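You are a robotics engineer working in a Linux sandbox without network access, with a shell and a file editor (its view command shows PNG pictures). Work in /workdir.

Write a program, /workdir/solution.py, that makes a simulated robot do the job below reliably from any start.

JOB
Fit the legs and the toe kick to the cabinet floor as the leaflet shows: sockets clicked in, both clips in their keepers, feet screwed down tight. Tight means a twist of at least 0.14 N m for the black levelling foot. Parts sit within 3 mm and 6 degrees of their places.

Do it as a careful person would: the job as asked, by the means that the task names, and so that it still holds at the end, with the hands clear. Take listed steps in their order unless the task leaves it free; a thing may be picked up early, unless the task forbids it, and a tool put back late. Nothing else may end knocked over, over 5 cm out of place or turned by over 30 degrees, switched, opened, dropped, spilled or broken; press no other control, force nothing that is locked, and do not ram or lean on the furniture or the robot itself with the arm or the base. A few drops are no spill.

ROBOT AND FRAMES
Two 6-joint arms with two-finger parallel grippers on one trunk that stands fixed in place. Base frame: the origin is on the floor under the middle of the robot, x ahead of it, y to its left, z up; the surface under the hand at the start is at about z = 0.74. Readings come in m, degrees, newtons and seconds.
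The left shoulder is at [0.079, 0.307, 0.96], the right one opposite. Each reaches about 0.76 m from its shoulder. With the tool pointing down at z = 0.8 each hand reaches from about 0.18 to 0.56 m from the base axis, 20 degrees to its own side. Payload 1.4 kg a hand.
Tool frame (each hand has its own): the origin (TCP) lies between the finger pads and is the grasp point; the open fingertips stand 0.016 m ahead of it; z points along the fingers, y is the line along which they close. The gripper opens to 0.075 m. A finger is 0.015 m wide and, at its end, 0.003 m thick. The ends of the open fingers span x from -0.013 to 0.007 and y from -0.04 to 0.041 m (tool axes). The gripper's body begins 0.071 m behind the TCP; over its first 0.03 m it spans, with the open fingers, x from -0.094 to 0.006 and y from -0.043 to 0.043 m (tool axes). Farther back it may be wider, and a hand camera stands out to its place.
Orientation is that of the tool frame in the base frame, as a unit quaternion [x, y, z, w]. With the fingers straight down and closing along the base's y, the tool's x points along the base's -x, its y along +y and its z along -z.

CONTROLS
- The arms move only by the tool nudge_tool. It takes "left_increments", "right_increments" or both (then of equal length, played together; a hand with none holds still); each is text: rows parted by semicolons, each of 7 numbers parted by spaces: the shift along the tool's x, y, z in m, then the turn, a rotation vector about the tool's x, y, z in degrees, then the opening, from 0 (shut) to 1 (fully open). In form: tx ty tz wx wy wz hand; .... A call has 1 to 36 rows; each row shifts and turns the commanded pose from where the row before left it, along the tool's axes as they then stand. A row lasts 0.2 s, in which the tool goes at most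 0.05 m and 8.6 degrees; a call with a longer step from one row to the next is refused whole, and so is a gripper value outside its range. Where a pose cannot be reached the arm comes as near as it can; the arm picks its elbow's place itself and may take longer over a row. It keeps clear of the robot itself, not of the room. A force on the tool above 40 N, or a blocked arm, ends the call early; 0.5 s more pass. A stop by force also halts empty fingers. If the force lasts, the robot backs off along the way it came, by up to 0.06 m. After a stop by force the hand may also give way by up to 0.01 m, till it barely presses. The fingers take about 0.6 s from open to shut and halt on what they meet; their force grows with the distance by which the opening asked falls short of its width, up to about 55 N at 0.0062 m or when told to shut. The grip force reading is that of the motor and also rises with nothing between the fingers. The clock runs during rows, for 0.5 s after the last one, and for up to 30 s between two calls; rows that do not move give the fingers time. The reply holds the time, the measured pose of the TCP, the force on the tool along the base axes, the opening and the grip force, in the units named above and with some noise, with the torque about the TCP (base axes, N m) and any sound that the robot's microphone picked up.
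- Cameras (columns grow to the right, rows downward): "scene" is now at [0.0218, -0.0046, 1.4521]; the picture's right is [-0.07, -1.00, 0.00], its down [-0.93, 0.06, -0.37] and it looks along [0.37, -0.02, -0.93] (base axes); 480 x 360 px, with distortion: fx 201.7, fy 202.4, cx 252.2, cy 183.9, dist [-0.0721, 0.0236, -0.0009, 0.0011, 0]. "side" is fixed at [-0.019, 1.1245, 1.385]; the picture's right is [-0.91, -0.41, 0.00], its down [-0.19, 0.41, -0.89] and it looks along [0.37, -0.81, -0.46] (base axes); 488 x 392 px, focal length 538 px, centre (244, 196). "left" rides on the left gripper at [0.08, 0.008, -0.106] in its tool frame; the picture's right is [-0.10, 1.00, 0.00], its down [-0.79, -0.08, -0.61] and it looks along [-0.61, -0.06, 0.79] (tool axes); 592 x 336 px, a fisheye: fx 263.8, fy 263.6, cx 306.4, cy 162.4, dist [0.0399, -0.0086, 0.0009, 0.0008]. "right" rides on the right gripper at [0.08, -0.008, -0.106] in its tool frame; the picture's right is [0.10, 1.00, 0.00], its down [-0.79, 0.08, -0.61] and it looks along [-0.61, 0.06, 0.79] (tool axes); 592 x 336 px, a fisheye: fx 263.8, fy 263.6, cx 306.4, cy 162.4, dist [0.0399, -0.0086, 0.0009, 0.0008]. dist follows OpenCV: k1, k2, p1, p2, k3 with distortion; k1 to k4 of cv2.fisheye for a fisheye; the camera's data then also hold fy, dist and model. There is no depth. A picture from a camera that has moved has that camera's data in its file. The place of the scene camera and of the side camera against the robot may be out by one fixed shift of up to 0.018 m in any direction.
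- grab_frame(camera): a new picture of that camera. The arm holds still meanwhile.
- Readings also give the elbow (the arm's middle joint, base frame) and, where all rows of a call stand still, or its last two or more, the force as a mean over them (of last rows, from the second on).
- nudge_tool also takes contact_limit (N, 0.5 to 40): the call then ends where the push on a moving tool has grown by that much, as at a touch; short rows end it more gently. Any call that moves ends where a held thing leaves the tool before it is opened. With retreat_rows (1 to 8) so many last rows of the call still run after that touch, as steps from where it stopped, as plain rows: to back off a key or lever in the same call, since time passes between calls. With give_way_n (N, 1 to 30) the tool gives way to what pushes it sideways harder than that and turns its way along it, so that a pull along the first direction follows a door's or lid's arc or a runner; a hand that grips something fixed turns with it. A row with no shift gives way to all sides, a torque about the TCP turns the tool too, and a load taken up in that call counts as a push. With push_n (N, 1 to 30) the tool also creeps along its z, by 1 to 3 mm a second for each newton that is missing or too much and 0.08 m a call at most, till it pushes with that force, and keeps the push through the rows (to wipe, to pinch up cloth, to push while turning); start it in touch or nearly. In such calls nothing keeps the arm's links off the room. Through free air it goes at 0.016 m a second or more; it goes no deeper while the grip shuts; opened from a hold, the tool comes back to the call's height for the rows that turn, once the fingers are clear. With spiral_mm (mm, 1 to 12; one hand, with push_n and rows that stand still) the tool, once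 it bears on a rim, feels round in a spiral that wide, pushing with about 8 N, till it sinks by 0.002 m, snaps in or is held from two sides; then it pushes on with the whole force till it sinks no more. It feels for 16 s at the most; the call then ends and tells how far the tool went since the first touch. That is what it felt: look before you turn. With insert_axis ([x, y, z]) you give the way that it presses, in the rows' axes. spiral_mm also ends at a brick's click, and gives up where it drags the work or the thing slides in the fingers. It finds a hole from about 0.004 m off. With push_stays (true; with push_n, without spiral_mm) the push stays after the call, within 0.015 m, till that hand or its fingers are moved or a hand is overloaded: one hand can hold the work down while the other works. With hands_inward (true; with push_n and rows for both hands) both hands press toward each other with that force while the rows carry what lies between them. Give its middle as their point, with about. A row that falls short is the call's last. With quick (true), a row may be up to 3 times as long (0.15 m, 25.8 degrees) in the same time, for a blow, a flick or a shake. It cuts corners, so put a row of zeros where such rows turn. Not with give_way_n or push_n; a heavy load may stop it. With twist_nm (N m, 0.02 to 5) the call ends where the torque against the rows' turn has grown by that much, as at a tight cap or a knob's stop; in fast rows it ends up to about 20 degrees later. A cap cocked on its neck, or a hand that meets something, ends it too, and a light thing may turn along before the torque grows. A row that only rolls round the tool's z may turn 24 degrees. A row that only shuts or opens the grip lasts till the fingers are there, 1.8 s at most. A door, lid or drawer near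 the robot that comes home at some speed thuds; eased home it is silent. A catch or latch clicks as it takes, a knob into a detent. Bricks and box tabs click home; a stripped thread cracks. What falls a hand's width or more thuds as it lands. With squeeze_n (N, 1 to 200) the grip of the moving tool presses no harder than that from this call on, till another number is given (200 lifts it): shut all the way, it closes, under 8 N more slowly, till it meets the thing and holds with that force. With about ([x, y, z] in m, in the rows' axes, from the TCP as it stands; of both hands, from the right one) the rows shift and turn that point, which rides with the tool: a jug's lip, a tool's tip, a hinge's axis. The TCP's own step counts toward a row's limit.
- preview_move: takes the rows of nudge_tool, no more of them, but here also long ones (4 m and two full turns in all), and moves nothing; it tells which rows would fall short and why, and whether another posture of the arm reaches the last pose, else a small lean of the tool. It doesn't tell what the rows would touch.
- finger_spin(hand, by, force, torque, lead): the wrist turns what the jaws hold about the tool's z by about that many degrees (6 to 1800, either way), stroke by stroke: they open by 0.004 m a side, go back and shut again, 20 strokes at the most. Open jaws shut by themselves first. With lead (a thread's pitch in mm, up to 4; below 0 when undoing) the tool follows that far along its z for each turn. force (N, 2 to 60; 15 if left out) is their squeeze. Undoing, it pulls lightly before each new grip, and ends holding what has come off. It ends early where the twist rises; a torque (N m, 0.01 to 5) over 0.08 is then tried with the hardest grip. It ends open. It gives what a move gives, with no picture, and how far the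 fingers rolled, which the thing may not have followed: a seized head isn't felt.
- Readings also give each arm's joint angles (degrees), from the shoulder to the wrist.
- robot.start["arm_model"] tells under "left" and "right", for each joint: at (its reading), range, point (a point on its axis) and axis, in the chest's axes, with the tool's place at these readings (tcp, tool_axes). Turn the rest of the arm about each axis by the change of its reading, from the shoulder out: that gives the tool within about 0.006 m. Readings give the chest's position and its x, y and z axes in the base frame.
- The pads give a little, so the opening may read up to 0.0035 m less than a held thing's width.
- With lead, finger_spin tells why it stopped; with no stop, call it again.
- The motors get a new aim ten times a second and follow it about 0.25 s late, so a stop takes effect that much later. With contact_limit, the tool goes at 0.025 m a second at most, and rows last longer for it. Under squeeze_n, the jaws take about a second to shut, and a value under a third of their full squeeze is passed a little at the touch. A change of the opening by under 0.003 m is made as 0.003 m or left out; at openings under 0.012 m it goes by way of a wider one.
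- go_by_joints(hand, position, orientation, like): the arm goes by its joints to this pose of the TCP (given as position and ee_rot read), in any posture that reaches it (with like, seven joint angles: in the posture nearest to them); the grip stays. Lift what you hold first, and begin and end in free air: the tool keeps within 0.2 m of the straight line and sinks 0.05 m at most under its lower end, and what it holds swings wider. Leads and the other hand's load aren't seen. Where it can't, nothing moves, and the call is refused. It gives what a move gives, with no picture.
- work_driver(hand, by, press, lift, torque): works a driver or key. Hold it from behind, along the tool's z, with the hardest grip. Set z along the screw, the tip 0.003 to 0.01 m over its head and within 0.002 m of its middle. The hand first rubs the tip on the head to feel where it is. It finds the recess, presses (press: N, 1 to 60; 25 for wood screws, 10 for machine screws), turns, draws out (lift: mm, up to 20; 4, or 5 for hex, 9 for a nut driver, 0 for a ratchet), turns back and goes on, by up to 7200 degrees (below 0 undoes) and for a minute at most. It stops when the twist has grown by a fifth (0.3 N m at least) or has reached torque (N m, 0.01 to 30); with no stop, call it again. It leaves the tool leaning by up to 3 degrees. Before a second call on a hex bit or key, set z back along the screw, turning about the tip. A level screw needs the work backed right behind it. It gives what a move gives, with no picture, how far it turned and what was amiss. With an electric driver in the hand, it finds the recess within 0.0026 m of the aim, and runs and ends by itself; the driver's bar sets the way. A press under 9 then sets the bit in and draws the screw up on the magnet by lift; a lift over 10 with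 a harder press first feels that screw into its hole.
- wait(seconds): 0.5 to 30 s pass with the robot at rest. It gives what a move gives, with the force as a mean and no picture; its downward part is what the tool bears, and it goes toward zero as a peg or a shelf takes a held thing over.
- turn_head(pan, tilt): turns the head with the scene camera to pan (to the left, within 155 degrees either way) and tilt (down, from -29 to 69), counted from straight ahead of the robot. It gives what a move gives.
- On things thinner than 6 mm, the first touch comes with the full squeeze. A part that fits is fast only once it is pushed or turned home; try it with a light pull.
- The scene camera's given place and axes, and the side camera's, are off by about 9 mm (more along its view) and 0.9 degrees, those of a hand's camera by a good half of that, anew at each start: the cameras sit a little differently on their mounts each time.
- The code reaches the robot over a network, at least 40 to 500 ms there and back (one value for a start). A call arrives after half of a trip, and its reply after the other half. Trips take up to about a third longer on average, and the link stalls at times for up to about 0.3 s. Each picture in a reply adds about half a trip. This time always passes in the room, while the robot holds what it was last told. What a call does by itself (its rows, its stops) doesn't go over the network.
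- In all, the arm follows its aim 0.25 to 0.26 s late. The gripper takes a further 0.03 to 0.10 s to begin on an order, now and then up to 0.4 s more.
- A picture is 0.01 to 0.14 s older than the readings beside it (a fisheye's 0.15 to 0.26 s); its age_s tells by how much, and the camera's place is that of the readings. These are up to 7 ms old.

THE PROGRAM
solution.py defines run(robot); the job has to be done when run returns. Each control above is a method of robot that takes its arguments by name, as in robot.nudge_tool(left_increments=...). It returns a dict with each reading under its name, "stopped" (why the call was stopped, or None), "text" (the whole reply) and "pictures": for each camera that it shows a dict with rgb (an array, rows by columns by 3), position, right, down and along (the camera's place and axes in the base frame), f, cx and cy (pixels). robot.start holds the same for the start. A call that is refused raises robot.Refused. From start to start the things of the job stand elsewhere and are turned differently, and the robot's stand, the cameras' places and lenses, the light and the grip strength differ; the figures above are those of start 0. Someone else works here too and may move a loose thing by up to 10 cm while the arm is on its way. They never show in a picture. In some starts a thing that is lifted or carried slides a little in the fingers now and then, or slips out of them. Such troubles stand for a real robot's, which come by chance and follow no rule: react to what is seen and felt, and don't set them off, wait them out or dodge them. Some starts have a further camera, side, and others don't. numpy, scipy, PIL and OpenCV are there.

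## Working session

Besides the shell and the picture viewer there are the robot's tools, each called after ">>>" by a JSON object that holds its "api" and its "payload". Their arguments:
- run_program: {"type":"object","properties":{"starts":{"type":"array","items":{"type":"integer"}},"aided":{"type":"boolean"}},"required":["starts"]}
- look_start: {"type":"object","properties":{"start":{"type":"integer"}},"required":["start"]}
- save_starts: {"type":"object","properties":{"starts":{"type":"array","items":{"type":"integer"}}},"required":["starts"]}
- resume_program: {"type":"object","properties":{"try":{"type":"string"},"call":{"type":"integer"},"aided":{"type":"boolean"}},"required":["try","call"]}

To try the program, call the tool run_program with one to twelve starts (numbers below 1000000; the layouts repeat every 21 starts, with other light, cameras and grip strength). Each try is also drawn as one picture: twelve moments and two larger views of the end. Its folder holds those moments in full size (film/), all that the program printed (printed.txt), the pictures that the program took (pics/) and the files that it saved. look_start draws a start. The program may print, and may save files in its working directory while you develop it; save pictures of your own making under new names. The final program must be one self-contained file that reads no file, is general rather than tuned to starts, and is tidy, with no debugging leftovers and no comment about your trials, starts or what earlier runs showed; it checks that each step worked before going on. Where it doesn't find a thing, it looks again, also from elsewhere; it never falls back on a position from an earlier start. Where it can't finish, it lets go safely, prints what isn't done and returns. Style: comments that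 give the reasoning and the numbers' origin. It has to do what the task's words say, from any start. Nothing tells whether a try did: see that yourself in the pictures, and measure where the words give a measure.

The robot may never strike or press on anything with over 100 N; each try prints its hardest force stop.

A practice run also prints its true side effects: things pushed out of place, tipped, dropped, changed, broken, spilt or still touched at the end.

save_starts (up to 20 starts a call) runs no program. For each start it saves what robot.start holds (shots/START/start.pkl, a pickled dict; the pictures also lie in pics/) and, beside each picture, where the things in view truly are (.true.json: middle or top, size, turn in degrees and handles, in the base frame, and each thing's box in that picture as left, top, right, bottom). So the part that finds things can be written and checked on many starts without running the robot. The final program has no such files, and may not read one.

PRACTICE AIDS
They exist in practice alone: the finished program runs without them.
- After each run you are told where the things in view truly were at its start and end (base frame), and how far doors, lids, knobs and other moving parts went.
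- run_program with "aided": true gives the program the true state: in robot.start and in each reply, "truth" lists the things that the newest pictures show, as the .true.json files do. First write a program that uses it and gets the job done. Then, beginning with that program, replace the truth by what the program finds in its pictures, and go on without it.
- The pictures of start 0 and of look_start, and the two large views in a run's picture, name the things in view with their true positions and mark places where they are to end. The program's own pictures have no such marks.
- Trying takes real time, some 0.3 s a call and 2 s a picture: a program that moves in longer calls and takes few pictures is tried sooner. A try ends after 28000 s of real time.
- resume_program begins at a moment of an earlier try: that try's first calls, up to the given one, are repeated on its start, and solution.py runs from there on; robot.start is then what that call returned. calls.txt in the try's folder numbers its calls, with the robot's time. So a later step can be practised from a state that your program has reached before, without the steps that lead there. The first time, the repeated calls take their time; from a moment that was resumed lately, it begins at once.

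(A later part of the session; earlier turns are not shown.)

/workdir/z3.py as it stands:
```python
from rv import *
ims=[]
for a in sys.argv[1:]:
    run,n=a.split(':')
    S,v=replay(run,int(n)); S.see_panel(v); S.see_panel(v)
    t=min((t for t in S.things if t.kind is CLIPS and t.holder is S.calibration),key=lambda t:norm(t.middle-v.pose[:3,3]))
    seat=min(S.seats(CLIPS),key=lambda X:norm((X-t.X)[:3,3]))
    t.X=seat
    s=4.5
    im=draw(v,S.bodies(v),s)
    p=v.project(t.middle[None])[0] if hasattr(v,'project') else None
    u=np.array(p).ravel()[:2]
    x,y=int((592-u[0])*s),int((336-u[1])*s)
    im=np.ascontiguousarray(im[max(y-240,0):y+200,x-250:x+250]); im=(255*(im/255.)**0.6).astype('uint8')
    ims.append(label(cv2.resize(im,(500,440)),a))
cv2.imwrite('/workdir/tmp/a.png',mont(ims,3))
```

```bash
cd /workdir && sed -n 60,100p src/p3_vision.py; sed -i 's/v.project(t.middle\[None\])\[0\] if hasattr(v,.project.) else None/v.pixels(t.middle[None])/' z3.py; python3 z3.py 083_start257:85 083_start257:86 083_start257:87 079_start236:106 079_start236:114 079_start236:120 2>&1 | tail -3; awk '$1>=1039 && $1<=1150' runs/079_start236/log.txt | grep -E "==|!!|>>|plan" | cut -c1-170
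```

```text
        # Dark pixels have no sure colour.
        lit = tone[::3, ::3][tone[::3, ::3, 0] > 3.2]
        green = lit[norm(lit[:, 1:] - (mat_colour(lit[:, 1:]) if mat is None else mat[1:])) < 0.07]
        # Close to the panel too little of the mat shows; then the camera's last value serves.
        self.mat = np.median(green, 0) if mat is None or len(green) > 0.06 * tone[::3, ::3, 0].size else mat
        tone -= self.mat
        odds = np.stack([-((tone - t.astype(np.float32)) ** 2) @ (0.5 / w ** 2).astype(np.float32)
                         for t, w in zip(TONES, TONE_WIDTHS)])
        odds = np.exp(np.maximum(odds - odds.max(0), -30))
        self.classes = odds / odds.sum(0)
        self.cache = {}

    def likeness(self, shape):
        return np.tensordot(shape.looks, self.classes, 1)

    def layers(self, shape, blur):
        """Tone, and likeness to the shape's colour as a fourth layer."""
        key = (shape.looks.tobytes(), blur)
        if key not in self.cache:
            self.cache[key] = (cv2.GaussianBlur(self.layers(shape, 0), (0, 0), blur) if blur
                               else np.dstack([self.tone, self.likeness(shape)]))
        return self.cache[key]

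    def pixels(self, points):
        """Where points of the camera's frame show."""
        k, xy = self.dist, points[..., :2]
        if self.fisheye:
            r = norm(xy) + 1e-12
            a = np.arctan2(r, points[..., 2])
            flat = xy * (a * np.polyval([*k[3::-1], 1], np.minimum(a * a, 2)) / r)[..., None]
        else:
            xy = xy / np.maximum(points[..., 2:], 0.05)
            r2 = np.minimum((xy ** 2).sum(-1, keepdims=True), 2.5)
            flat = xy * (np.polyval([k[4], k[1], k[0], 1], r2) + 2 * xy @ k[[3, 2], None]) \
                + r2 * k[[3, 2]]
        return flat * self.focal + self.centre

    def rays(self, uv):
        """Unit rays through pixels, in the camera's frame."""
        wanted = (uv - self.centre) / self.focal
        flat = wanted
   3   learn panel_in q0.60 s0.60 n260 [-0.  -0.1  0.5] [-0.2 -0.   0. ] off [-0.2  1.3  0.1  1.9  1.  -0.4] None
   4   learn panel_in q0.68 s0.67 n351 [-0.8 -0.2  1.2] [0.2 0.4 0.2] off [-0.4  0.6 -0.1 -4.   1.6  1.9] None
   4   learn panel_in q0.68 s0.67 n352 [-0.1 -0.1  0.3] [0.1 0.2 0.1] off [-0.3  0.6 -0.1 -4.   1.5  1.8] None
1039 >> check_board [ 1.1  0.3 -0. ] [-0.2 -0.   0.5] no truth
1039 == result toe kick True [ 1.1  0.3 -0. ] [-0.2 -0.   0.5] no truth
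1039 == STEP clip [469. 168.] call 693 t1456 cpu194
1039 plan clip [490 279 750] left c3.1 g103 w0.5 lean0 room19 roll-26 -> lean0 room19 roll-12 [469 168 780] final 0.1s
1044 plan clip [488 279 751] left c3.1 g103 w0.5 lean0 room19 roll-26 -> lean0 room19 roll-11 [469 169 780] final 0.1s
1047 >> grasped clip w40.8 call 702
1051 >> watch 104 q0.53 [-0.   1.4 87.8] [-1.4 -0.8  0. ] no truth
1057 >> watch 105 q0.54 [-0.8  1.1 71.1] [ 0.9 -0.   1.7] no truth
1071 >>   work 716 [-0.4  1.3 52.2] [0.3 0.4 0.7] F [-0.1 -0.8  0.6] T [0.01, 0.01, 0.0] w40.8
1072 >>   work 717 [-2.2 -0.5 19.3] [0.2 0.4 0.8] F [-0.3 -0.6  1.7] T [-0.01, 0.03, 0.0] w40.8
1074 >>   work 718 [-0.1 -1.5  0.9] [-0.1  0.1  0.7] F [-4.9  1.6  3.4] T [-0.07, -0.05, -0.01] w40.8
1079 >> measure 106 True q0.62 [-0.2 -0.8  2.8] [0.8 0.9 1.4] no truth
1079 == result clip True [-0.2 -0.8  2.8] [0.8 0.9 1.4] no truth
1079 == STEP toe kick [412.  39.] call 723 t1517 cpu199
1091 >> check_board [ 1.1  0.3 -0.1] [-0.2 -0.   0.5] no truth
1091 plan toe kick [419  38 800] left c1.2 g123 w0.0 lean0 room19 roll-49 -> lean0 room20 roll-49 [412  40 758] final 0.0s
1097 plan toe kick [418  38 799] left c1.2 g123 w0.0 lean0 room19 roll-49 -> lean0 room20 roll-49 [412  39 758] final 0.0s
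1102 >> grasped toe kick w15.9 call 741
1105 >> watch 110 q0.66 [3.2 2.8 5.6] [-0.3 -0.1  0.6] no truth
1114 >> watch 111 q0.69 [ 0.4 -0.3  4.8] [ 0.  -0.2  0.2] no truth
1143 >> check_board [ 0.9  0.1 -0.1] [-0.2  0.  -0.6] no truth
1143 == result toe kick True [ 0.9  0.1 -0.1] [-0.2  0.  -0.6] no truth
1143 == STEP clip [468. 169.] call 768 t1613 cpu211
1149 >> measure 114 True q0.81 [-1.   0.6  3.6] [ 0.6  2.1 -0. ] no truth
1149 == result clip True [-1.   0.6  3.6] [ 0.6  2.1 -0. ] no truth
1149 == STEP clip [465. -91.] call 772 t1627 cpu212
```

View /workdir/tmp/a.png

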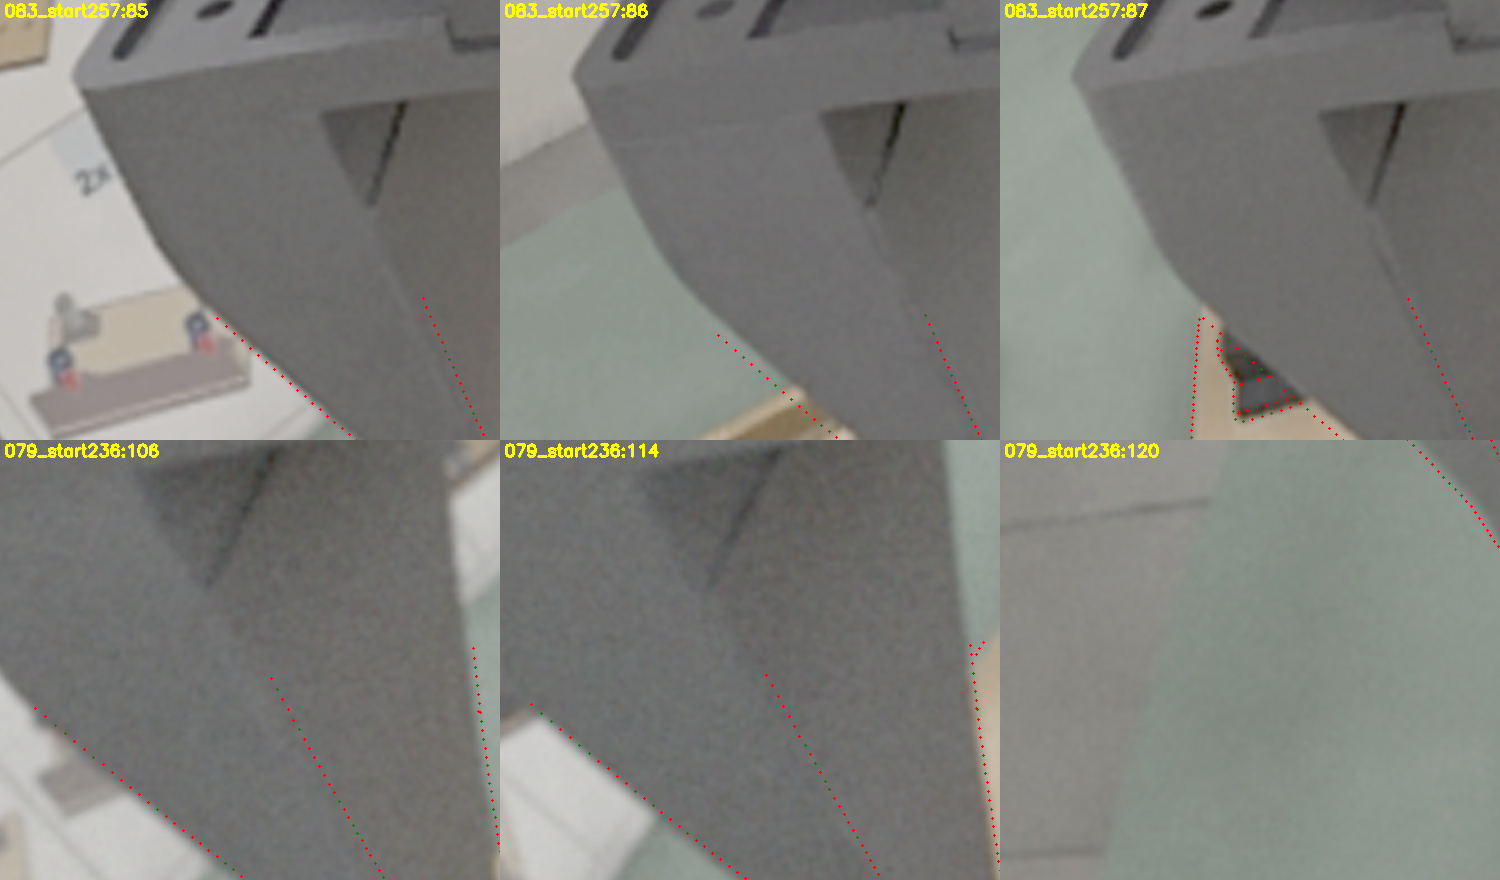

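```bash
cd /workdir && sed -i 's/v.pixels(t.middle\[None\])/v.pixels(carry(inverse(v.pose),t.middle)[None])/' z3.py; python3 z3.py 083_start257:85 083_start257:86 083_start257:87 079_start236:106 079_start236:114 079_start236:120 >/dev/null 2>&1
```

```text
(no output)
```

View /workdir/tmp/a.png

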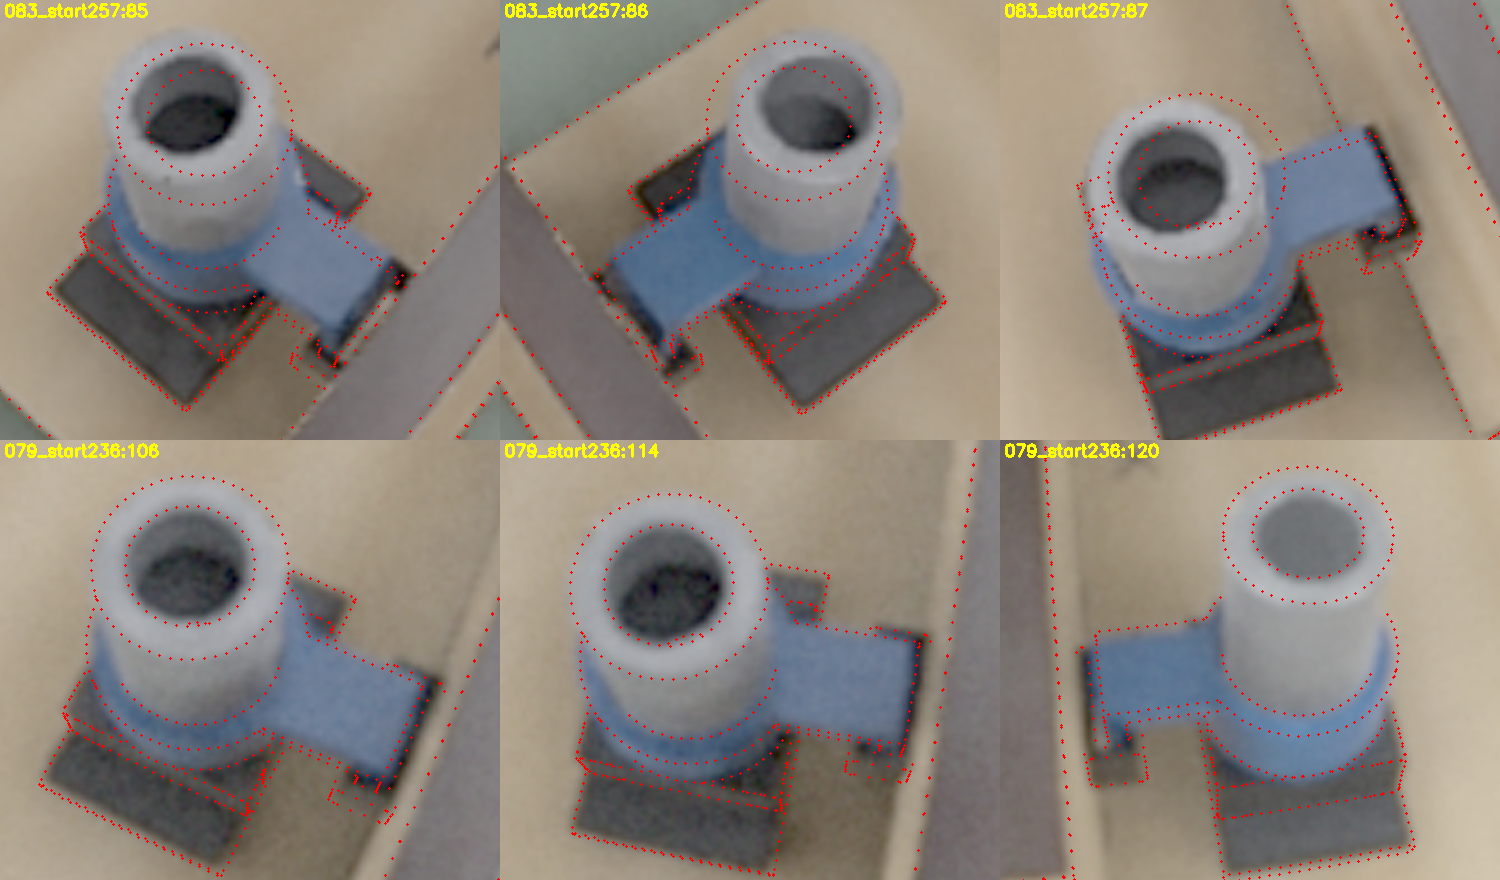

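```bash
cd /workdir && cat src/p7_survey.py; grep -n "    def " src/p5_world.py
```

```text
# ------------------------------------------------------------------------------------ survey

class Survey(Scene):
    """The scene together with the arms that go and look at it."""

    def __init__(self, robot):
        super().__init__(robot)
        self.arms = {name: Arm(name, self) for name in SIDES}

    def views(self, point, distance, thing=None, count=3, facing=0 * UP):
        """Hand pictures of a place, each from another side, the best first: from where the
        others hide little of a given thing, and along or against a given direction."""
        obstacles, choices, eyes = Obstacles(self.heights()), [], []
        for arm in self.arms.values():
            poses, costs, _ = arm.view_points(point, distance, obstacles)
            for k in np.argsort(costs)[:40 * (arm.load is None)]:
                eye = carry(poses[k], CAMERA_PLACE)
                hidden = 0 if thing is None else 1 - self.unhidden(shift(eye), thing, self.standing([thing])).mean()
                askew = norm(np.cross(unit((eye - point) * [1, 1, 0]), facing))
                choices.append((costs[k] + 6 * hidden + 2 * askew + 0.6 * arm.parked, eye, arm, poses[k]))
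        for _, eye, arm, pose in sorted(choices, key=lambda choice: choice[0]):
            if count and all(norm(eye - used) > 0.08 for used in eyes):
                eyes.append(eye)
                try:
                    arm.travel(pose, FULL_OPENING)
                except Trouble:
                    if len(eyes) > 3:
                        raise
                    continue
                count -= 1
                view = self.picture(arm.name)
                self.see_panel(view)
                yield view

    def overview(self):
        for arm in self.arms.values():
            arm.park()
        return self.picture("scene")

    def begin(self, pan):
        self.calibration, self.things = Calibration(), []
        self.mats = {name: View(self.robot.start["pictures"][name]).mat for name in ("scene", *SIDES)}
        # The hands start well above the table and go outward and back from there.
        for arm in self.arms.values():
            ends = joints_for(arm.side, np.array([arm.aim, arm.home]))
            arm.follow(thinned(tool_at(arm.side, np.linspace(*ends, 30))))
        self.robot.turn_head(pan=pan, tilt=62)
        view = self.picture("scene")
        self.see_platform(view)
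        self.map_mat(view)
        self.find_panel(view)
        self.map_fixtures(view)
        for arm in self.arms.values():
            self.calibrate(arm)
        # Now that the hands have placed the panel, the head's picture can be placed by it.
        view.pose = self.calibration.camera(view)
        self.map_mat(view)
        self.find(view, (BOARDS,), 2)
        self.find(view, SMALL_KINDS, 2)
        self.map_fixtures(view)

    def calibrate(self, arm):
        """Views of the panel with the wrist turned three ways sort out the joints' errors."""
        for roll in (0, 70, -70):
            poses, costs, rolls = arm.view_points(self.panel[:3, 3] + mm(-30, 60 * arm.side, 0), 0.19,
                                                  Obstacles(self.heights()))
            arm.travel(poses[np.argmin(costs + np.abs(rolls - roll) / 15)])
            view = self.picture(arm.name)
            self.see_fingers(view)
            self.see_panel(view)

    def inspect(self):
        """Take a closer look at what only the head has seen, from the right to the left."""
        for _ in range(14):
            rough = [t for t in self.loose() if t.seen_from > 0.6 and t.kind is not BOARDS]
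            if not rough:
                return
            thing = min(rough, key=lambda t: t.middle[1])
            near = [t.middle for t in rough if norm(t.middle - thing.middle) < 0.16]
            for view in self.views(np.mean(near, 0), 0.16, count=1):
                self.review(view)
            thing.seen_from = min(thing.seen_from, 0.59)

    def look_round(self):
        """See from the head what has changed on the table."""
        view = self.overview()
        if not self.see_panel(view):
            self.find_panel(view)
            self.inspect_panel()
        self.things = [t for t in self.things if t.holder is not None or not self.has_left(view, t)]
        if BOARDS in self.missing():
            self.find(view, (BOARDS,), 2)
        self.find(view, SMALL_KINDS, 2)
        self.inspect()

    def inspect_panel(self):
        for _ in self.views(self.panel[:3, 3], 0.19, count=2):
            pass

    def search(self, wanting):
        """Go over the table with the hand cameras for as long as some kinds are wanting."""
        places = [p for p in grid((220, 660), (-480, 480), (750, 750), 240) if self.mat[cells(p)]]
        for point in [self.last_loss] + sorted(places, key=lambda p: norm(p - self.last_loss)):
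            for view in self.views(point, 0.14, count=1) if wanting() else ():
                self.review(view)
                if BOARDS in wanting():
                    self.find(view, (BOARDS,), 0.6)
20:    def __init__(self):
30:    def restart(self, part, cov):
34:    def set_panel(self, X):
38:    def loosen_panel(self, millimetres, degrees):
42:    def pose(self):
45:    def offsets(self, name, x=None):
49:    def base(self, name, x=None):
53:    def correction(self, name, q, x=None):
58:    def mounted(self, view, x=None):
61:    def camera(self, view, x=None):
66:    def panel_in(self, view, x):
69:    def base_in(self, view, x):
72:    def tool_in(self, view, x=None):
75:    def moved(self, name, q):
85:    def linear(self, predict, view, x):
94:    def expect(self, predict, view):
99:    def learn(self, predict, view, fit):
165:    def __init__(self, heights):
171:    def level(self, points, margin):
187:    def __init__(self, robot):
195:    def panel(self):
198:    def loose(self, kind=None):
201:    def missing(self):
204:    def heights(self, without=()):
212:    def support(self, point):
217:    def sunk(self, kind, pose):
222:    def picture(self, name):
236:    def standing(self, without=()):
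243:    def bodies(self, view, without=()):
254:    def see_fingers(self, view):
261:    def see_platform(self, view):
270:    def fit_panel(self, view, slack):
278:    def see_panel(self, view):
294:    def from_above(self, view, layer, z):
299:    def map_mat(self, view):
311:    def find_panel(self, view):
336:    def map_fixtures(self, view):
360:    def see(self, view, thing, *slacks, least=0.42, changes=()):
387:    def see_standing(self, view, thing, changes=()):
396:    def unhidden(self, eye, thing, bodies):
401:    def in_view(self, view, thing):
407:    def has_left(self, view, thing):
412:    def resting_slack(self, thing, millimetres, degrees):
417:    def review(self, view, wanted=None, near=0.42):
449:    def ground(self, view, thing):
459:    def find(self, view, kinds, near):
464:        def over_mat(height):
494:    def add(self, thing):
502:    def guesses(self, view, blob, allowed, kinds, propped=False):
519:                def pose_at(uv):
535:    def explain(self, view, blob, allowed, kinds):
539:        def fitted(kind, X, millimetres, degrees, farther=0.0):
545:        def rated(kind, fit, unusual, least):
```

```bash
cd /workdir && for s in 258 259 260 261 262 271 274; do echo "--- $s"; grep -E "!! TROUBLE" runs/083_start$s/log.txt | cut -c1-220; done
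```

```text
--- 258
--- 259
 353 !! TROUBLE the leg slipped out of the fingers call 262 pic 45 attempt step fit_leg bring carry_out travel follow send
1112 !! TROUBLE the foot slipped out of the fingers call 840 pic 107 attempt step fit_foot bring carry_out set_down travel follow send
1390 !! TROUBLE the right hand has met something call 1021 pic 130 attempt step fit_foot bring carry_out grasp close_on settle come_again
1436 !! TROUBLE the left hand has met something call 1059 pic 134 attempt step fit_foot bring carry_out grasp close_on settle come_again
--- 260
 371 !! TROUBLE the leg slipped out of the fingers call 254 pic 45 attempt step fit_leg bring carry_out travel follow send
 732 !! TROUBLE the clip's tongue does not go into its keeper call 523 pic 83 attempt step fit_clip
1025 !! TROUBLE the foot slipped out of the fingers call 733 pic 113 attempt step fit_foot bring carry_out travel follow send
--- 261
--- 262
 141 !! TROUBLE the socket slipped out of the fingers call 65 pic 18 attempt step fit_socket bring carry_out set_down travel follow send
--- 271
1101 !! TROUBLE the left arm was stopped on its way: out of reach call 849 pic 119 attempt step fit_foot bring carry_out grasp follow
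--- 274
 450 !! TROUBLE as the leg sits in the fingers, it cannot be fitted call 350 pic 57 attempt step fit_leg enter line_up
 652 !! TROUBLE the left hand has met something call 513 pic 85 attempt step fit_foot bring carry_out grasp close_on settle come_again
 669 !! TROUBLE the panel is not where it was call 527 pic 88 attempt step fit_foot enter line_up
```

```bash
cd /workdir && sed -n 184,253p src/p5_world.py; sed -n 356,500p src/p5_world.py
```

```text
class Scene:
    """What is known of the table, and the ways to learn it from pictures."""

    def __init__(self, robot):
        self.robot, self.calibration = robot, Calibration()
        self.arms, self.things, self.mats = {}, [], {}
        self.mat = self.fixed = None
        self.numbers = itertools.count()
        self.snapped, self.last_loss = False, np.array([0.2, 0, TABLE])

    @property
    def panel(self):
        return self.calibration.pose

    def loose(self, kind=None):
        return [t for t in self.things if t.holder is None and kind in (None, t.kind)]

    def missing(self):
        return [k for k in LEAFLET_ORDER if sum(t.kind is k for t in self.things) < k.count]

    def heights(self, without=()):
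        heights = self.fixed.copy()
        stamp(heights, PANEL, self.panel)
        for thing in self.things:
            if thing not in without and thing.holder in (None, self.calibration):
                stamp(heights, thing.kind.shape, thing.pose)
        return heights

    def support(self, point):
        """Height of the level on which a thing at this point would rest."""
        x, y, _ = np.abs(carry(inverse(self.panel), point))
        return self.panel[2, 3] if x < 0.19 and y < 0.12 else TABLE

    def sunk(self, kind, pose):
        """How far a part at this pose would reach into what it stands on."""
        points = carry(pose, kind.points)
        return max(0, min(map(self.support, points[::8])) - points[:, 2].min())

    def picture(self, name):
        arm = self.arms.get(name)
        if arm:
            # A picture is up to 0.26 s old, and a stretched arm is slow to come to rest.
            arm.call("wait", seconds=0.5 if arm.joints[2] > 45 else 2)
        view = View(self.robot.grab_frame(camera=name)["pictures"][name], self.mats[name])
        view.name, view.number, self.mats[name] = name, next(self.numbers), view.mat
        if arm:
            view.joints, view.tool, view.width = arm.joints, arm.read_pose, arm.width
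            view.given = arm.read_pose @ arm.mount
            self.calibration.moved(name, arm.joints)
        view.pose = self.calibration.camera(view)
        return view

    def standing(self, without=()):
        """All that is known, with its pose."""
        posed = [(PLATFORM, LEVEL)] + [(t.kind.shape, t.pose) for t in self.things if t not in without]
        if self.calibration.panel is not None and PANEL not in without:
            posed.append((PANEL, self.panel))
        return posed

    def bodies(self, view, without=()):
        """All that is known to stand in a picture, posed in its camera's frame."""
        posed = [(shape, inverse(view.pose) @ X) for shape, X in self.standing(without)]
        if view.name in SIDES:
            tool = self.calibration.tool_in(view)
            posed.append((HOUSING, tool))
            posed += [(FINGERS[s], tool @ shift([0, s * view.width / 2, 0])) for s in FINGERS]
        return [(shape, X) for shape, X in posed if carry(X, shape.middle)[2] > -shape.radius]

    # -- calibrating

        stamp(self.fixed, ARM_BASES, LEVEL)

    # -- single things

    def see(self, view, thing, *slacks, least=0.42, changes=()):
        """Measure a thing near its known pose. True if the picture bears it out. A wider slack
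        is tried unless a narrower one has fitted plainly, and has to fit distinctly better."""
        guess, best = inverse(view.pose) @ thing.pose, None
        held = thing.holder in self.arms.values()
        # The glossy board, and a part in the hand's shade, take on the colours around them.
        colour = 0.3 if thing.kind is BOARDS or held else 0.6
        for slack in slacks:
            fit = best_fit(view, thing.kind.shape, guess, thing.cov + slack, self.bodies(view, [thing]), 3)
            if fit.score > least and fit.support > 15 and fit.colours()[0] > colour:
                best, least = fit, fit.score + (0.13 if held else 0.05)
                if fit.score > 0.68:
                    break
        if best is None:
            return False
        # Most close views show neither end of the board, and a fitted leg cannot turn.
        if thing.kind is not BOARDS and thing.holder is not self.calibration:
            changes = thing.kind.subtle
        best = best.scanned(changes)
        X = best.X.copy()
        if thing.kind in (SOCKETS, LEGS, CLIPS):
            # From near by, their bevelled edges make these seem 1.3 mm farther off than they are.
            X[:3, 3] -= 0.0013 * unit(carry(X, thing.kind.shape.middle))
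        thing.put(view.pose @ X)
        thing.cov, thing.seen_from, thing.seen_in = best.narrowed(), norm(X[:3, 3]), view.number
        return True

    def see_standing(self, view, thing, changes=()):
        """Measure a thing that is known to stand upright on the table or the panel. A view that
        shows little must not undo a better one, so it is first taken not to have moved."""
        X = thing.pose
        thing.put(shift([*X[:2, 3], self.support(X[:3, 3])]) @ rot(2, thing.heading))
        thing.cov[2:5] = thing.cov[:, 2:5] = 0
        return self.see(view, thing, spread((0.1, 1, 0.5), (0.15, 0.15, 0.3)), spread((6, 6, 0.5), (0.15, 0.15, 3)),
                        least=0.48, changes=changes)

    def unhidden(self, eye, thing, bodies):
        """Which of a thing's points these bodies leave in sight of an eye."""
        points = carry(inverse(eye) @ thing.pose, thing.kind.points)
        return cast([(shape, inverse(eye) @ X) for shape, X in bodies], unit(points))[0] > norm(points) - 0.003

    def in_view(self, view, thing):
        """The share of a thing that nothing known hides and that lies inside the picture."""
        points = carry(inverse(view.pose) @ thing.pose, thing.kind.points)
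        bodies = [(shape, view.pose @ X) for shape, X in self.bodies(view, [thing])]
        return (self.unhidden(view.pose, thing, bodies) & view.inside(view.pixels(points)) & (points[:, 2] > 0)).mean()

    def has_left(self, view, thing):
        """Whether a thing's place is in plain view and lacks its colour."""
        mask = view.silhouette(thing.kind.shape, inverse(view.pose) @ thing.pose) > 0
        return self.in_view(view, thing) > 0.6 and view.likeness(thing.kind.shape)[mask].mean() < 0.45

    def resting_slack(self, thing, millimetres, degrees):
        """Doubt about a resting thing: mostly in its place and heading."""
        return spread_in(spread((millimetres, millimetres, 1.5), (1, 1, degrees)),
                         inverse(upright(thing.pose)))

    def review(self, view, wanted=None, near=0.42):
        """Measure again the loose things in plain view, and a wanted one even if it is partly
        hidden; forget those that are not there, and find those that are missing."""
        doubted = []
        for thing in sorted(self.loose(), key=lambda t: norm(t.middle - view.pose[:3, 3])):
            distance = norm(thing.middle - view.pose[:3, 3])
            shown = self.in_view(view, thing) if distance < near else 0
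            if thing.kind is BOARDS:
                if shown > 0.2:
                    thing.doubts = 0 if self.see_standing(view, thing) else thing.doubts + (thing is wanted)
                if thing.doubts > 1:
                    self.things.remove(thing)
            # Kind and rest are decided anew whenever the camera has come much nearer.
            elif shown > (0.4 if thing is wanted else 0.8) and (
                    distance < 0.7 * thing.seen_from
                    or not self.see(view, thing, self.resting_slack(thing, 2.5, 3), least=0.5)
                    or self.sunk(thing.kind, thing.pose) > 0.007):
                self.things.remove(thing)
                doubted.append(thing)
        self.find(view, SMALL_KINDS, near)
        # Against the leaflet or the panel a part is hard to find afresh. It is kept if it still
        # fits, and for two more looks if at least its colour is still there.
        for thing in doubted:
            if all(norm(other.middle - thing.middle) > 0.035 for other in self.loose()):
                fits = self.see(view, thing, self.resting_slack(thing, 5, 8), least=0.55)
                thing.doubts = 0 if fits else thing.doubts + 1
                if fits or (thing.doubts < 3 and not self.has_left(view, thing)):
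                    self.things.append(thing)
        for thing in self.loose():
            if thing.seen_in == view.number:
                self.ground(view, thing)

    def ground(self, view, thing):
        """Correct a thing's measured pose by how it has to rest."""
        # A leg, foot or clip that seems nearly upright is so exactly, as nothing could prop it.
        if thing.kind in (LEGS, FEET, CLIPS) and tilt(thing.pose) < 9:
            middle = thing.kind.shape.middle
            thing.put(shift(thing.middle) @ rot(2, thing.heading) @ shift(-middle))
        # If it seems sunk, either the distance or the camera's height is off: half each.
        sight = view.pose[:3, 3] - thing.middle
        thing.put(shift(self.sunk(thing.kind, thing.pose) * (sight / sight[2] + UP) / 2) @ thing.pose)

    def find(self, view, kinds, near):
        """Explain the blobs of these kinds' colours that no known thing accounts for."""
        uv = np.dstack(np.meshgrid(*(np.arange(1.5, n, 4) for n in view.size)))
        free = ~view.cover(self.bodies(view, [] if kinds == (BOARDS,) else [PANEL]), 2)

        def over_mat(height):
            ground = view.on_level(uv, TABLE + height)
            within = self.mat[cells(ground)] & view.inside(uv, 0) & (norm(ground - view.pose[:3, 3]) < near + 0.15)
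            return np.kron(within, np.ones((4, 4), bool)) & free

        # A part stands on the mat, but its top may show against the leaflet.
        tried = ~over_mat(0.015)
        allowed = ~tried | over_mat(0.05)
        likeness = np.max([view.likeness(k.shape) for k in kinds], 0)
        for _ in range(24):
            mask = cv2.morphologyEx(np.uint8((likeness > 0.5) & allowed & ~tried), cv2.MORPH_OPEN,
                                    disc(3 if view.fisheye else 1))
            blob = largest(mask)
            if not blob.any():
                return
            centre = np.argwhere(blob).mean(0)[::-1]
            reach = norm(view.on_level(centre, TABLE + 0.02) - view.pose[:3, 3])
            # The smallest part, a clip on its side, shows some 900 square mm.
            small = blob.sum() * (reach / view.focal[0]) ** 2 < 4e-4
            thing = None if small or reach > near else self.explain(view, blob, allowed, kinds)
            if thing is None:
                tried |= blob
                continue
            thing.seen_in = view.number
            self.add(thing)
            allowed &= ~view.cover([(thing.kind.shape, inverse(view.pose) @ thing.pose)], 2)
            self.ground(view, thing)
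            if kinds == (BOARDS,):
                return

    def add(self, thing):
        """Two things cannot share a place; one that only the head has seen may be some way off."""
        for old in self.loose():
            if norm(old.middle - thing.middle) < (0.06 if old.seen_from > 0.6 > thing.seen_from
                                                  and old.kind is thing.kind else 0.025):
                self.things.remove(old)
        self.things.append(thing)
```

```bash
cd /workdir && awk '$1>=1370 && $1<=1475' runs/083_start259/log.txt | grep -v "learn panel" | cut -c1-170 | head -70; echo ----; awk '$1>=640 && $1<=690' runs/083_start274/log.txt | cut -c1-170 | head -60
```

```text
1370 picture 129 left call 1006
1371   see True q0.68 s0.68 n105 c0.92 [-1.3  0.1  2.2] [-1.4 -0.2 -0.4] foot [ 224 -140  782] t178
1371 >> watch 129 q0.68 [ -74.2 -197.3  -30. ] [-127.1 -124.7   -0. ] no truth
1372   settle 1 [ 1.3  1.7 -1.3] [ 0.1 -0.8 -1.2] F6
1374 >> lower 769.5:2.4 769.1:5.2 768.7:7.3 768.5:11.0 [ -73.  -203.1  -49.3] [177.2  24.7  -0. ]
1377 plan foot [ 217 -141  757] right c24.1 g91 w3.0 lean38 room15 roll-62 -> lean54 room30 roll30 [300 200 763] STAGE 1.6s
1383 picture 130 right call 1017
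1383   see True q0.77 s0.73 n97 c0.92 [-3.3  1.6 -7.4] [-1.1 -0.2  0. ] foot [ 221 -140  765] t179
1386 plan foot [ 221 -140  765] right c21.2 g43 w0.0 lean38 room15 roll-61 -> lean54 room29 roll29 [300 200 763] STAGE 1.5s
1388   settle 1 [-0.7  0.8 -0.4] [ 0.   0.3 -0.3] F1
1389   call 1020 nudge_tool {} the right forearm leant on something, up to 47 N | heard: pop | hardest press of base, trunk or arm so far: 47 N | stopped in row 5 (right 
1390   call 1021 nudge_tool {} the right forearm leant on something, up to 20 N | hardest press of base, trunk or arm so far: 47 N
1390 !! TROUBLE the right hand has met something call 1021 pic 130 attempt step fit_foot bring carry_out grasp close_on settle come_again
1390 CHECKPOINT  1021
1392   call 1022 nudge_tool {} hardest press of base, trunk or arm so far: 47 N
1393 picture 131 scene call 1023
1393 CHECKPOINT  1023
1393 == STEP foot [418.  49.] call 1023 t2073 cpu165
1395 plan foot [ 221 -140  765] right c21.4 g43 w0.0 lean37 room22 roll19 -> lean54 room29 roll29 [300 200 763] STAGE 1.6s
1397   call 1024 nudge_tool {} hardest press of base, trunk or arm so far: 47 N
1397   call 1025 wait {'seconds': 0.5} hardest press of base, trunk or arm so far: 47 N
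1398 picture 132 right call 1026
1398   see True q0.78 s0.73 n95 c0.92 [-5.2  8.8 -1.4] [-1.1 -0.1  0.1] foot [ 229 -132  766] t178
1402 plan foot [ 229 -132  766] right c21.0 g43 w0.0 lean36 room22 roll20 -> lean54 room29 roll30 [300 200 763] STAGE 1.6s
1404   call 1027 nudge_tool {} hardest press of base, trunk or arm so far: 47 N
1404   call 1028 nudge_tool {} hardest press of base, trunk or arm so far: 47 N
1405   call 1029 nudge_tool {} hardest press of base, trunk or arm so far: 47 N
1405   settle 2 [-0.2 -0.5 -0. ] [-0.2  0.1 -0.1] F1
1405   call 1030 nudge_tool {} hardest press of base, trunk or arm so far: 47 N
1405   settle 1 [ 0.   0.4 -0.1] [ 0.2 -0.1  0. ] F3
1406   call 1031 nudge_tool {'squeeze_n': 200} hardest press of base, trunk or arm so far: 47 N
1407   call 1032 nudge_tool {} hardest press of base, trunk or arm so far: 47 N
1407 >> grasped foot w46.2 call 1032
1410   call 1033 nudge_tool {} hardest press of base, trunk or arm so far: 47 N
1410   call 1034 wait {'seconds': 0.5} hardest press of base, trunk or arm so far: 47 N
1411 picture 133 right call 1035
1411   see True q0.78 s0.77 n105 c0.84 [-0.1  0.2  3.1] [-0.8  0.4 -0.2] foot [300 215 787] t90
1411 >> watch 133 q0.78 [-153.  -115.4  -40.2] [ -0.8 -89.9  -0.8] no truth
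1412   call 1036 nudge_tool {} hardest press of base, trunk or arm so far: 47 N
1412   settle 1 [0.2 1.1 1.3] [ 0.4  0.5 -0.7] F4
1413   call 1037 nudge_tool {} hardest press of base, trunk or arm so far: 47 N
1414   call 1038 nudge_tool {} hardest press of base, trunk or arm so far: 47 N
1414   call 1039 nudge_tool {} hardest press of base, trunk or arm so far: 47 N
1415   call 1040 nudge_tool {} hardest press of base, trunk or arm so far: 47 N
1415   call 1041 nudge_tool {} hardest press of base, trunk or arm so far: 47 N
1416   call 1042 nudge_tool {} hardest press of base, trunk or arm so far: 47 N
1416   call 1043 nudge_tool {} hardest press of base, trunk or arm so far: 47 N
1417   call 1044 nudge_tool {} hardest press of base, trunk or arm so far: 47 N
1417   call 1045 nudge_tool {} hardest press of base, trunk or arm so far: 47 N
1418   call 1046 nudge_tool {} hardest press of base, trunk or arm so far: 47 N
1418 >> lower 770.0:2.4 768.0:1.7 767.6:2.0 767.6:2.5 767.2:3.4 766.8:3.0 766.6:4.5 766.3:4.7 765.7:5.4 765.3:6.6 [-162.4 -111.   -65.1] [  1.8 -87.2  -1.6]
1418   call 1047 nudge_tool {} hardest press of base, trunk or arm so far: 47 N
1419   call 1048 nudge_tool {} hardest press of base, trunk or arm so far: 47 N
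1420 plan foot [303 224 763] left c11.1 g30 w0.0 lean43 room16 roll67 -> lean45 room18 roll-56 [420 240 740] STAGE 1.4s
1423   call 1049 nudge_tool {} hardest press of base, trunk or arm so far: 47 N
1424   call 1050 nudge_tool {} hardest press of base, trunk or arm so far: 47 N
1425   call 1051 nudge_tool {} hardest press of base, trunk or arm so far: 47 N
1426   call 1052 wait {'seconds': 0.5} hardest press of base, trunk or arm so far: 47 N
1426 picture 134 left call 1053
1427   see False q0.08 s0.06 n6 c0.39 [ 0.  0. -0.] [0. 0. 0.] foot [303 224 763] t88
1430   add foot [324 228 768] t90
1431 plan foot [324 228 768] left c11.5 g30 w0.0 lean45 room20 roll63 -> lean45 room18 roll-56 [420 240 740] STAGE 1.4s
1433   call 1054 nudge_tool {} hardest press of base, trunk or arm so far: 47 N
1434   call 1055 nudge_tool {} hardest press of base, trunk or arm so far: 47 N
1434   call 1056 nudge_tool {} hardest press of base, trunk or arm so far: 47 N
1434   settle 2 [-0.2  1.1  0. ] [0.3 0.1 0.2] F1
1435   call 1057 nudge_tool {} hardest press of base, trunk or arm so far: 47 N
1435   call 1058 nudge_tool {} hardest press of base, trunk or arm so far: 47 N
1436   call 1059 nudge_tool {} hardest press of base, trunk or arm so far: 47 N
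1436 !! TROUBLE the left hand has met something call 1059 pic 134 attempt step fit_foot bring carry_out grasp close_on settle come_again
----
 642 picture 84 left call 505
 643   learn panel_in q0.72 s0.71 n152 [-1.2 -0.1  0.9] [ 0.2 -0.1 -0.1] off [ 0.1 -0.1  0.7 -1.3 -0.2  0.3] None
 643   see True q0.72 s0.71 n56 c0.85 [3.3 4.2 0.9] [-0.7 -2.1  0. ] foot [531 356 757] t2
 643   add foot [414 458 759] t1
 644 plan foot [414 458 759] left c11.1 g29 w0.0 lean38 room17 roll21 -> lean37 room13 roll-3 [535 -66 827] final 0.2s
 646 picture 85 left call 508
 646   see False q0.44 s0.42 n57 c0.84 [0. 0. 0.] [0. 0. 0.] foot [414 458 759] t0
 646   see True q0.63 s0.62 n67 c0.79 [-1.5 -0.1 -1. ] [ 0.3 -2.1  0. ] foot [529 356 756] t2
 648   add foot [415 457 757] t8
 650 plan foot [415 457 757] left c10.5 g29 w0.0 lean38 room18 roll24 -> lean37 room13 roll-3 [535 -66 827] final 0.2s
 651   settle 1 [-1.3 -0.9  0.5] [ 0.3  0.5 -0.7] F1
 652 !! TROUBLE the left hand has met something call 513 pic 85 attempt step fit_foot bring carry_out grasp close_on settle come_again
 652 CHECKPOINT  513
 654 picture 86 scene call 515
 654   learn panel_in q0.79 s0.79 n274 [ 0.4 -0.1  0.1] [ 0.1 -0.   0.1] off  None
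 655 CHECKPOINT  515
 655 == STEP foot [535. -66.] call 515 t991 cpu123
 656 plan foot [415 457 757] left c10.4 g29 w0.0 lean38 room17 roll-21 -> lean37 room13 roll-3 [535 -66 827] final 0.3s
 658 picture 87 left call 518
 658   learn panel_in q0.65 s0.65 n173 [-1.4 -0.7 -0.7] [ 0.2  0.2 -0.3] off [ 0.1 -0.1  0.7 -1.3 -0.1  0.4] None
 658   see False q0.37 s0.36 n49 c0.82 [ 0. -0.  0.] [0. 0. 0.] foot [415 457 757] t0
 658   see True q0.61 s0.61 n38 c0.82 [-0.3  0.1  0. ] [-0.8 -1.4  0. ] foot [529 356 756] t2
 661   add foot [413 457 757] t11
 661 plan foot [413 457 757] left c10.9 g29 w0.0 lean40 room17 roll-7 -> lean37 room13 roll-3 [535 -66 827] final 0.3s
 663   settle 2 [ 0.5  0.9 -0.7] [ 0.1 -0.3 -0.4] F2
 664   settle 1 [-1.2 -0.9 -0.3] [-0.1  0.3  0.1] F2
 665 >> grasped foot w46.5 call 524
 669 picture 88 left call 527
 669   see True q0.63 s0.62 n87 c0.84 [ 1.3  1.9 -0.4] [ 0.3 -0.8 -0.5] foot [533 -65 884] t1
 669 >> watch 88 q0.63 [-1.3 -1.8 40.8] [ 0.1  1.  -1.3] no truth
 669 !! TROUBLE the panel is not where it was call 527 pic 88 attempt step fit_foot enter line_up
 669 CHECKPOINT  527
 670 picture 89 left call 529
 670   learn panel_in q0.95 s0.94 n40 [1.3 0.5 1.2] [ 0.1 -0.2 -0. ] off [ 0.1 -0.   0.7 -1.3 -0.1  0.2] None
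 670 plan foot [532 -64 882] left c3.4 g0 w0.0 lean38 room28 roll-44 -> lean38 room28 roll-44 [480  60 764] STAGE 0.1s
 673 picture 90 left call 532
 673   learn panel_in q0.80 s0.79 n162 [3.3 0.5 0.5] [ 0.1 -0.2 -0.1] off [ 0.2 -0.1  0.8 -1.3 -0.   0.2] None
 673   see True q0.63 s0.63 n87 c0.81 [ 0.  -0.  -0.1] [ 0.1 -0.2 -0. ] foot [482  60 805] t0
 673 >> watch 90 q0.63 [129.3 -43.8 -38. ] [ 0.   0.5 -3.5] no truth
 674   add foot [633  66 756] t2
 676   settle 1 [ 0.9  0.7 -1. ] [ 0.4 -0.5  0.2] F1
 681 >> lower 795.0:0.7 793.0:0.9 792.0:1.3 789.9:1.4 788.4:1.1 787.4:4.3 786.5:8.1 [-128.5  -47.   -71.2] [-0.4 -0.6 -4.3]
 685 picture 91 scene call 544
 685   learn panel_in q0.78 s0.78 n269 [-0.4 -0.2  0. ] [0.1 0.  0. ] off  None
 688 picture 92 left call 547
 688   learn panel_in q0.79 s0.79 n518 [-0.9  0.1 -1.4] [-0.   0.1  0. ] off [ 0.1 -0.1  0.7 -1.4 -0.3  0.2] None
 688   see True q0.76 s0.76 n45 c0.70 [-2.6  1.   0.9] [-1.7 -0.5  0.1] foot [477  58 775] t2
 689   add foot [360 331 761] t2
 690   add foot [530 354 758] t2
 690 CHECKPOINT  547
 690 == STEP foot [535. -67.] call 547 t1048 cpu132
 690 plan foot [477  58 775] right c3.9 g27 w0.0 lean22 room13 roll7 -> lean22 room13 roll25 [535 -67 827] final 0.1s
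```

```bash
cd /workdir && grep -h "call 1020\|call 1059 " runs/083_start259/log.txt | cut -c1-600; sed -n 1018,1024p runs/083_start259/calls.txt | cut -c1-300; cat src/p1_geometry.py | sed -n 95,196p; sed -n 1,99p src/p4_kinds.py | grep -n -A32 "def hand_points"; grep -l "leant" runs/0[5-8]*/log.txt | head -30
```

```text
1389   call 1020 nudge_tool {} the right forearm leant on something, up to 47 N | heard: pop | hardest press of base, trunk or arm so far: 47 N | stopped in row 5 (right hand): the arm was blocked (forearm on something outside); the commanded pose is now the measured one
1436   call 1059 nudge_tool {} hardest press of base, trunk or arm so far: 47 N
1436 !! TROUBLE the left hand has met something call 1059 pic 134 attempt step fit_foot bring carry_out grasp close_on settle come_again
1018 2063.6 s nudge_tool
1019 2065.1 s nudge_tool
1020 2066.7 s nudge_tool
1021 2067.6 s nudge_tool
1022 2073.1 s nudge_tool
1023 2073.2 s grab_frame
1024 2080.4 s nudge_tool
    d = untwist(inverse(A) @ B)
    return [A @ twist(d * k / count) for k in range(1, count + 1)]


def spread(millimetres, degrees):
    """Covariance of a twist from its standard deviations."""
    return np.diag(np.r_[np.broadcast_to(millimetres, 3) / 1000,
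                         np.radians(np.broadcast_to(degrees, 3))] ** 2)


def spread_in(cov, X):
    """The covariance of a frame's twist, as that of a body fixed at X in this frame."""
    N = inverse(X)
    A = np.kron(np.eye(2), N[:3, :3])
    A[:3, 3:] = np.cross(N[:3, 3], N[:3, :3].T).T
    return A @ cov @ A.T


def upright(X):
    """The level frame at X's origin that has the base's axes, seen from X."""
    return inverse(X) @ shift(X[:3, 3])


def tilt(X):
    return np.degrees(np.arccos(np.clip(X[..., 2, 2], -1, 1)))


# -------------------------------------------------------------------------------- kinematics
# Link lengths and ranges are those of robot.start["arm_model"]. The six joints that move are
# counted alike for both arms: azimuth, shoulder, elbow, wrist pitch, wrist yaw and roll.

SIDES = {"left": 1, "right": -1}
UPPER_ARM, FOREARM, WRIST_LINK = 0.264, np.hypot(0.245, 0.06), 0.074
ELBOW_KINK = np.degrees(np.arctan2(0.06, 0.245))
WRIST_TO_TCP = np.array([0.044, 0.0, 0.1663])
# The elbow keeps 10 degrees from straight, where the arm's readings are not to be trusted.
JOINT_LOW = np.array([-148, -88, ELBOW_KINK + 10, -88, -88, -118])
JOINT_HIGH = np.array([148, 118, 175, 88, 88, 118])
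DOWN = rot(1, 180)


def shoulder(side):
    return np.array([0.06, 0.3 * side, 0.96])


def hand_pose(point, heading, pitch):
    """Tool at a point, fingers down and then swung up by pitch toward the heading."""
    return shift(point) @ rot(2, heading) @ rot(1, -np.asarray(pitch)) @ DOWN


def arm_chain(side, q):
    """Elbow, wrist pitch axis, wrist centre and tool pose for joint angles q."""
    q = np.asarray(q, float)
    pitch = 180 - q[..., 1:4].sum(-1)
    a = np.radians(np.stack([q[..., 1], q[..., 1] + q[..., 2] - ELBOW_KINK, 180 - pitch], -1))
    links = np.array([UPPER_ARM, FOREARM, WRIST_LINK])
    out, up = 0.02 + np.cumsum(links * np.sin(a), -1), np.cumsum(links * np.cos(a), -1)
    azimuth = np.radians(q[..., :1])
    points = shoulder(side) + np.stack([out * np.cos(azimuth), out * np.sin(azimuth), up], -1)
    tool = (shift(points[..., 2, :]) @ rot(2, q[..., 0]) @ rot(1, -pitch) @ rot(0, q[..., 4])
            @ rot(2, q[..., 5]) @ DOWN @ shift(WRIST_TO_TCP))
    return points, tool


def tool_at(side, q):
    return arm_chain(side, q)[1]


def joints_for(side, M):
    """Elbow-up joint angles for tool poses; the elbow reads under its range when out of reach."""
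    R = M[..., :3, :3]
    w = M[..., :3, 3] - R @ WRIST_TO_TCP - shoulder(side)
    azimuth = np.arctan2(w[..., 1], w[..., 0])
    c, s = np.cos(azimuth)[..., None], np.sin(azimuth)[..., None]
    ahead, across = c * R[..., 0, :] + s * R[..., 1, :], c * R[..., 1, :] - s * R[..., 0, :]
    pitch = np.arctan2(ahead[..., 2], -R[..., 2, 2])
    out = norm(w[..., :2]) - 0.02 - WRIST_LINK * np.sin(pitch)
    up = w[..., 2] + WRIST_LINK * np.cos(pitch)
    cosine = (out ** 2 + up ** 2 - UPPER_ARM ** 2 - FOREARM ** 2) / (2 * UPPER_ARM * FOREARM)
    bend = np.arccos(np.clip(cosine, -1, 1))
    lift = np.arctan2(out, up) - np.arctan2(FOREARM * np.sin(bend),
                                            UPPER_ARM + FOREARM * np.cos(bend))
    elbow = bend + np.radians(ELBOW_KINK) - np.maximum(cosine - 1, 0)
    return np.degrees(np.stack([azimuth, lift, elbow, np.pi - pitch - lift - elbow,
                                np.arcsin(np.clip(across[..., 2], -1, 1)),
                                np.arctan2(-across[..., 0], across[..., 1])], -1))


def joint_room(q):
    """Degrees to the nearest end of a range. The last degrees of the elbow add no reach,
    so they count less."""
    room = np.minimum(q - JOINT_LOW, JOINT_HIGH - q)
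    return (room * [1, 1, 0.4, 1, 1, 1]).min(-1)


def jacobian(side, q, point):
    """Shift of a point of the tool and turn of the tool (base axes) for a radian of each joint."""
    M = tool_at(side, q)
    moved = tool_at(side, q + np.degrees(1e-5) * np.eye(6))
    turned = moved[:, :3, :3] @ M[:3, :3].T
    return np.vstack([(carry(moved, [point])[:, 0] - carry(M, point)).T,
                      turned[:, 2, 1], turned[:, 0, 2], turned[:, 1, 0]]) / 1e-5
38:def hand_points(opening, side=0):
39-    one = FINGER_POINTS + [0, opening / 2, 0]
40-    return np.vstack([one, one * [1, -1, 1], BODY_POINTS, CAMERA_POINTS + mm(0, 8 * side, 0)])
41-
42-
43-class Kind:
44-    """A kind of part: how it can lie and how it can be held.
45-
46-    Order: how many turns about its z leave it the same (24 stands for round).
47-    Stroke: how far it goes down from its first touch to its seat (mm).
48-    Rests: (turn from upright, period of its heading, how unusual it is).
49-    Pinches: (heading of the closing line, point between the pads in mm, width in mm, cost);
50-    those that cost more than 1 are too weak for fitting and serve to bring a part nearer.
51-    Subtle: changes of its pose that only a small piece of its outline shows.
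52-    """
53-
54-    def __init__(self, name, shape, count, order, stroke, rests, pinches, subtle=()):
55-        self.name, self.shape, self.count, self.stroke = name, shape, count, stroke / 1000
56-        self.subtle = subtle
57-        self.alike = rot(2, np.arange(order) * 360 / order)
58-        self.rests = [(self.grounded(R), period, unusual) for R, period, unusual in rests]
59-        self.points = np.vstack([run[0] for solid in shape.solids
60-                                 for run in solid.edges(UP, max(0.008, shape.radius / 12))])
61-        hulls = [ConvexHull(solid.points).equations for solid in shape.solids]
62-        grasps, widths, costs = [], [], []
63-        for (heading, point, width, cost), flip in itertools.product(pinches, (0, 180)):
64-            if (heading + flip) % 360 >= 360 / order:
65-                continue
66-            # Every way round the closing line on which the hand itself is clear of the part.
67-            ring = hand_pose(mm(*point), heading + flip - 90, np.arange(-180, 180, 7.5)) @ shift(-PAD)
68-            cloud = carry(ring, hand_points(width / 1000 + 0.004))
69-            inside = [(cloud @ h[:, :3].T + h[:, 3]).max(-1).min(-1) < 0.0007 for h in hulls]
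70-            for grasp in ring[~np.any(inside, 0)]:
runs/079_start234/log.txt
runs/083_start259/log.txt
```

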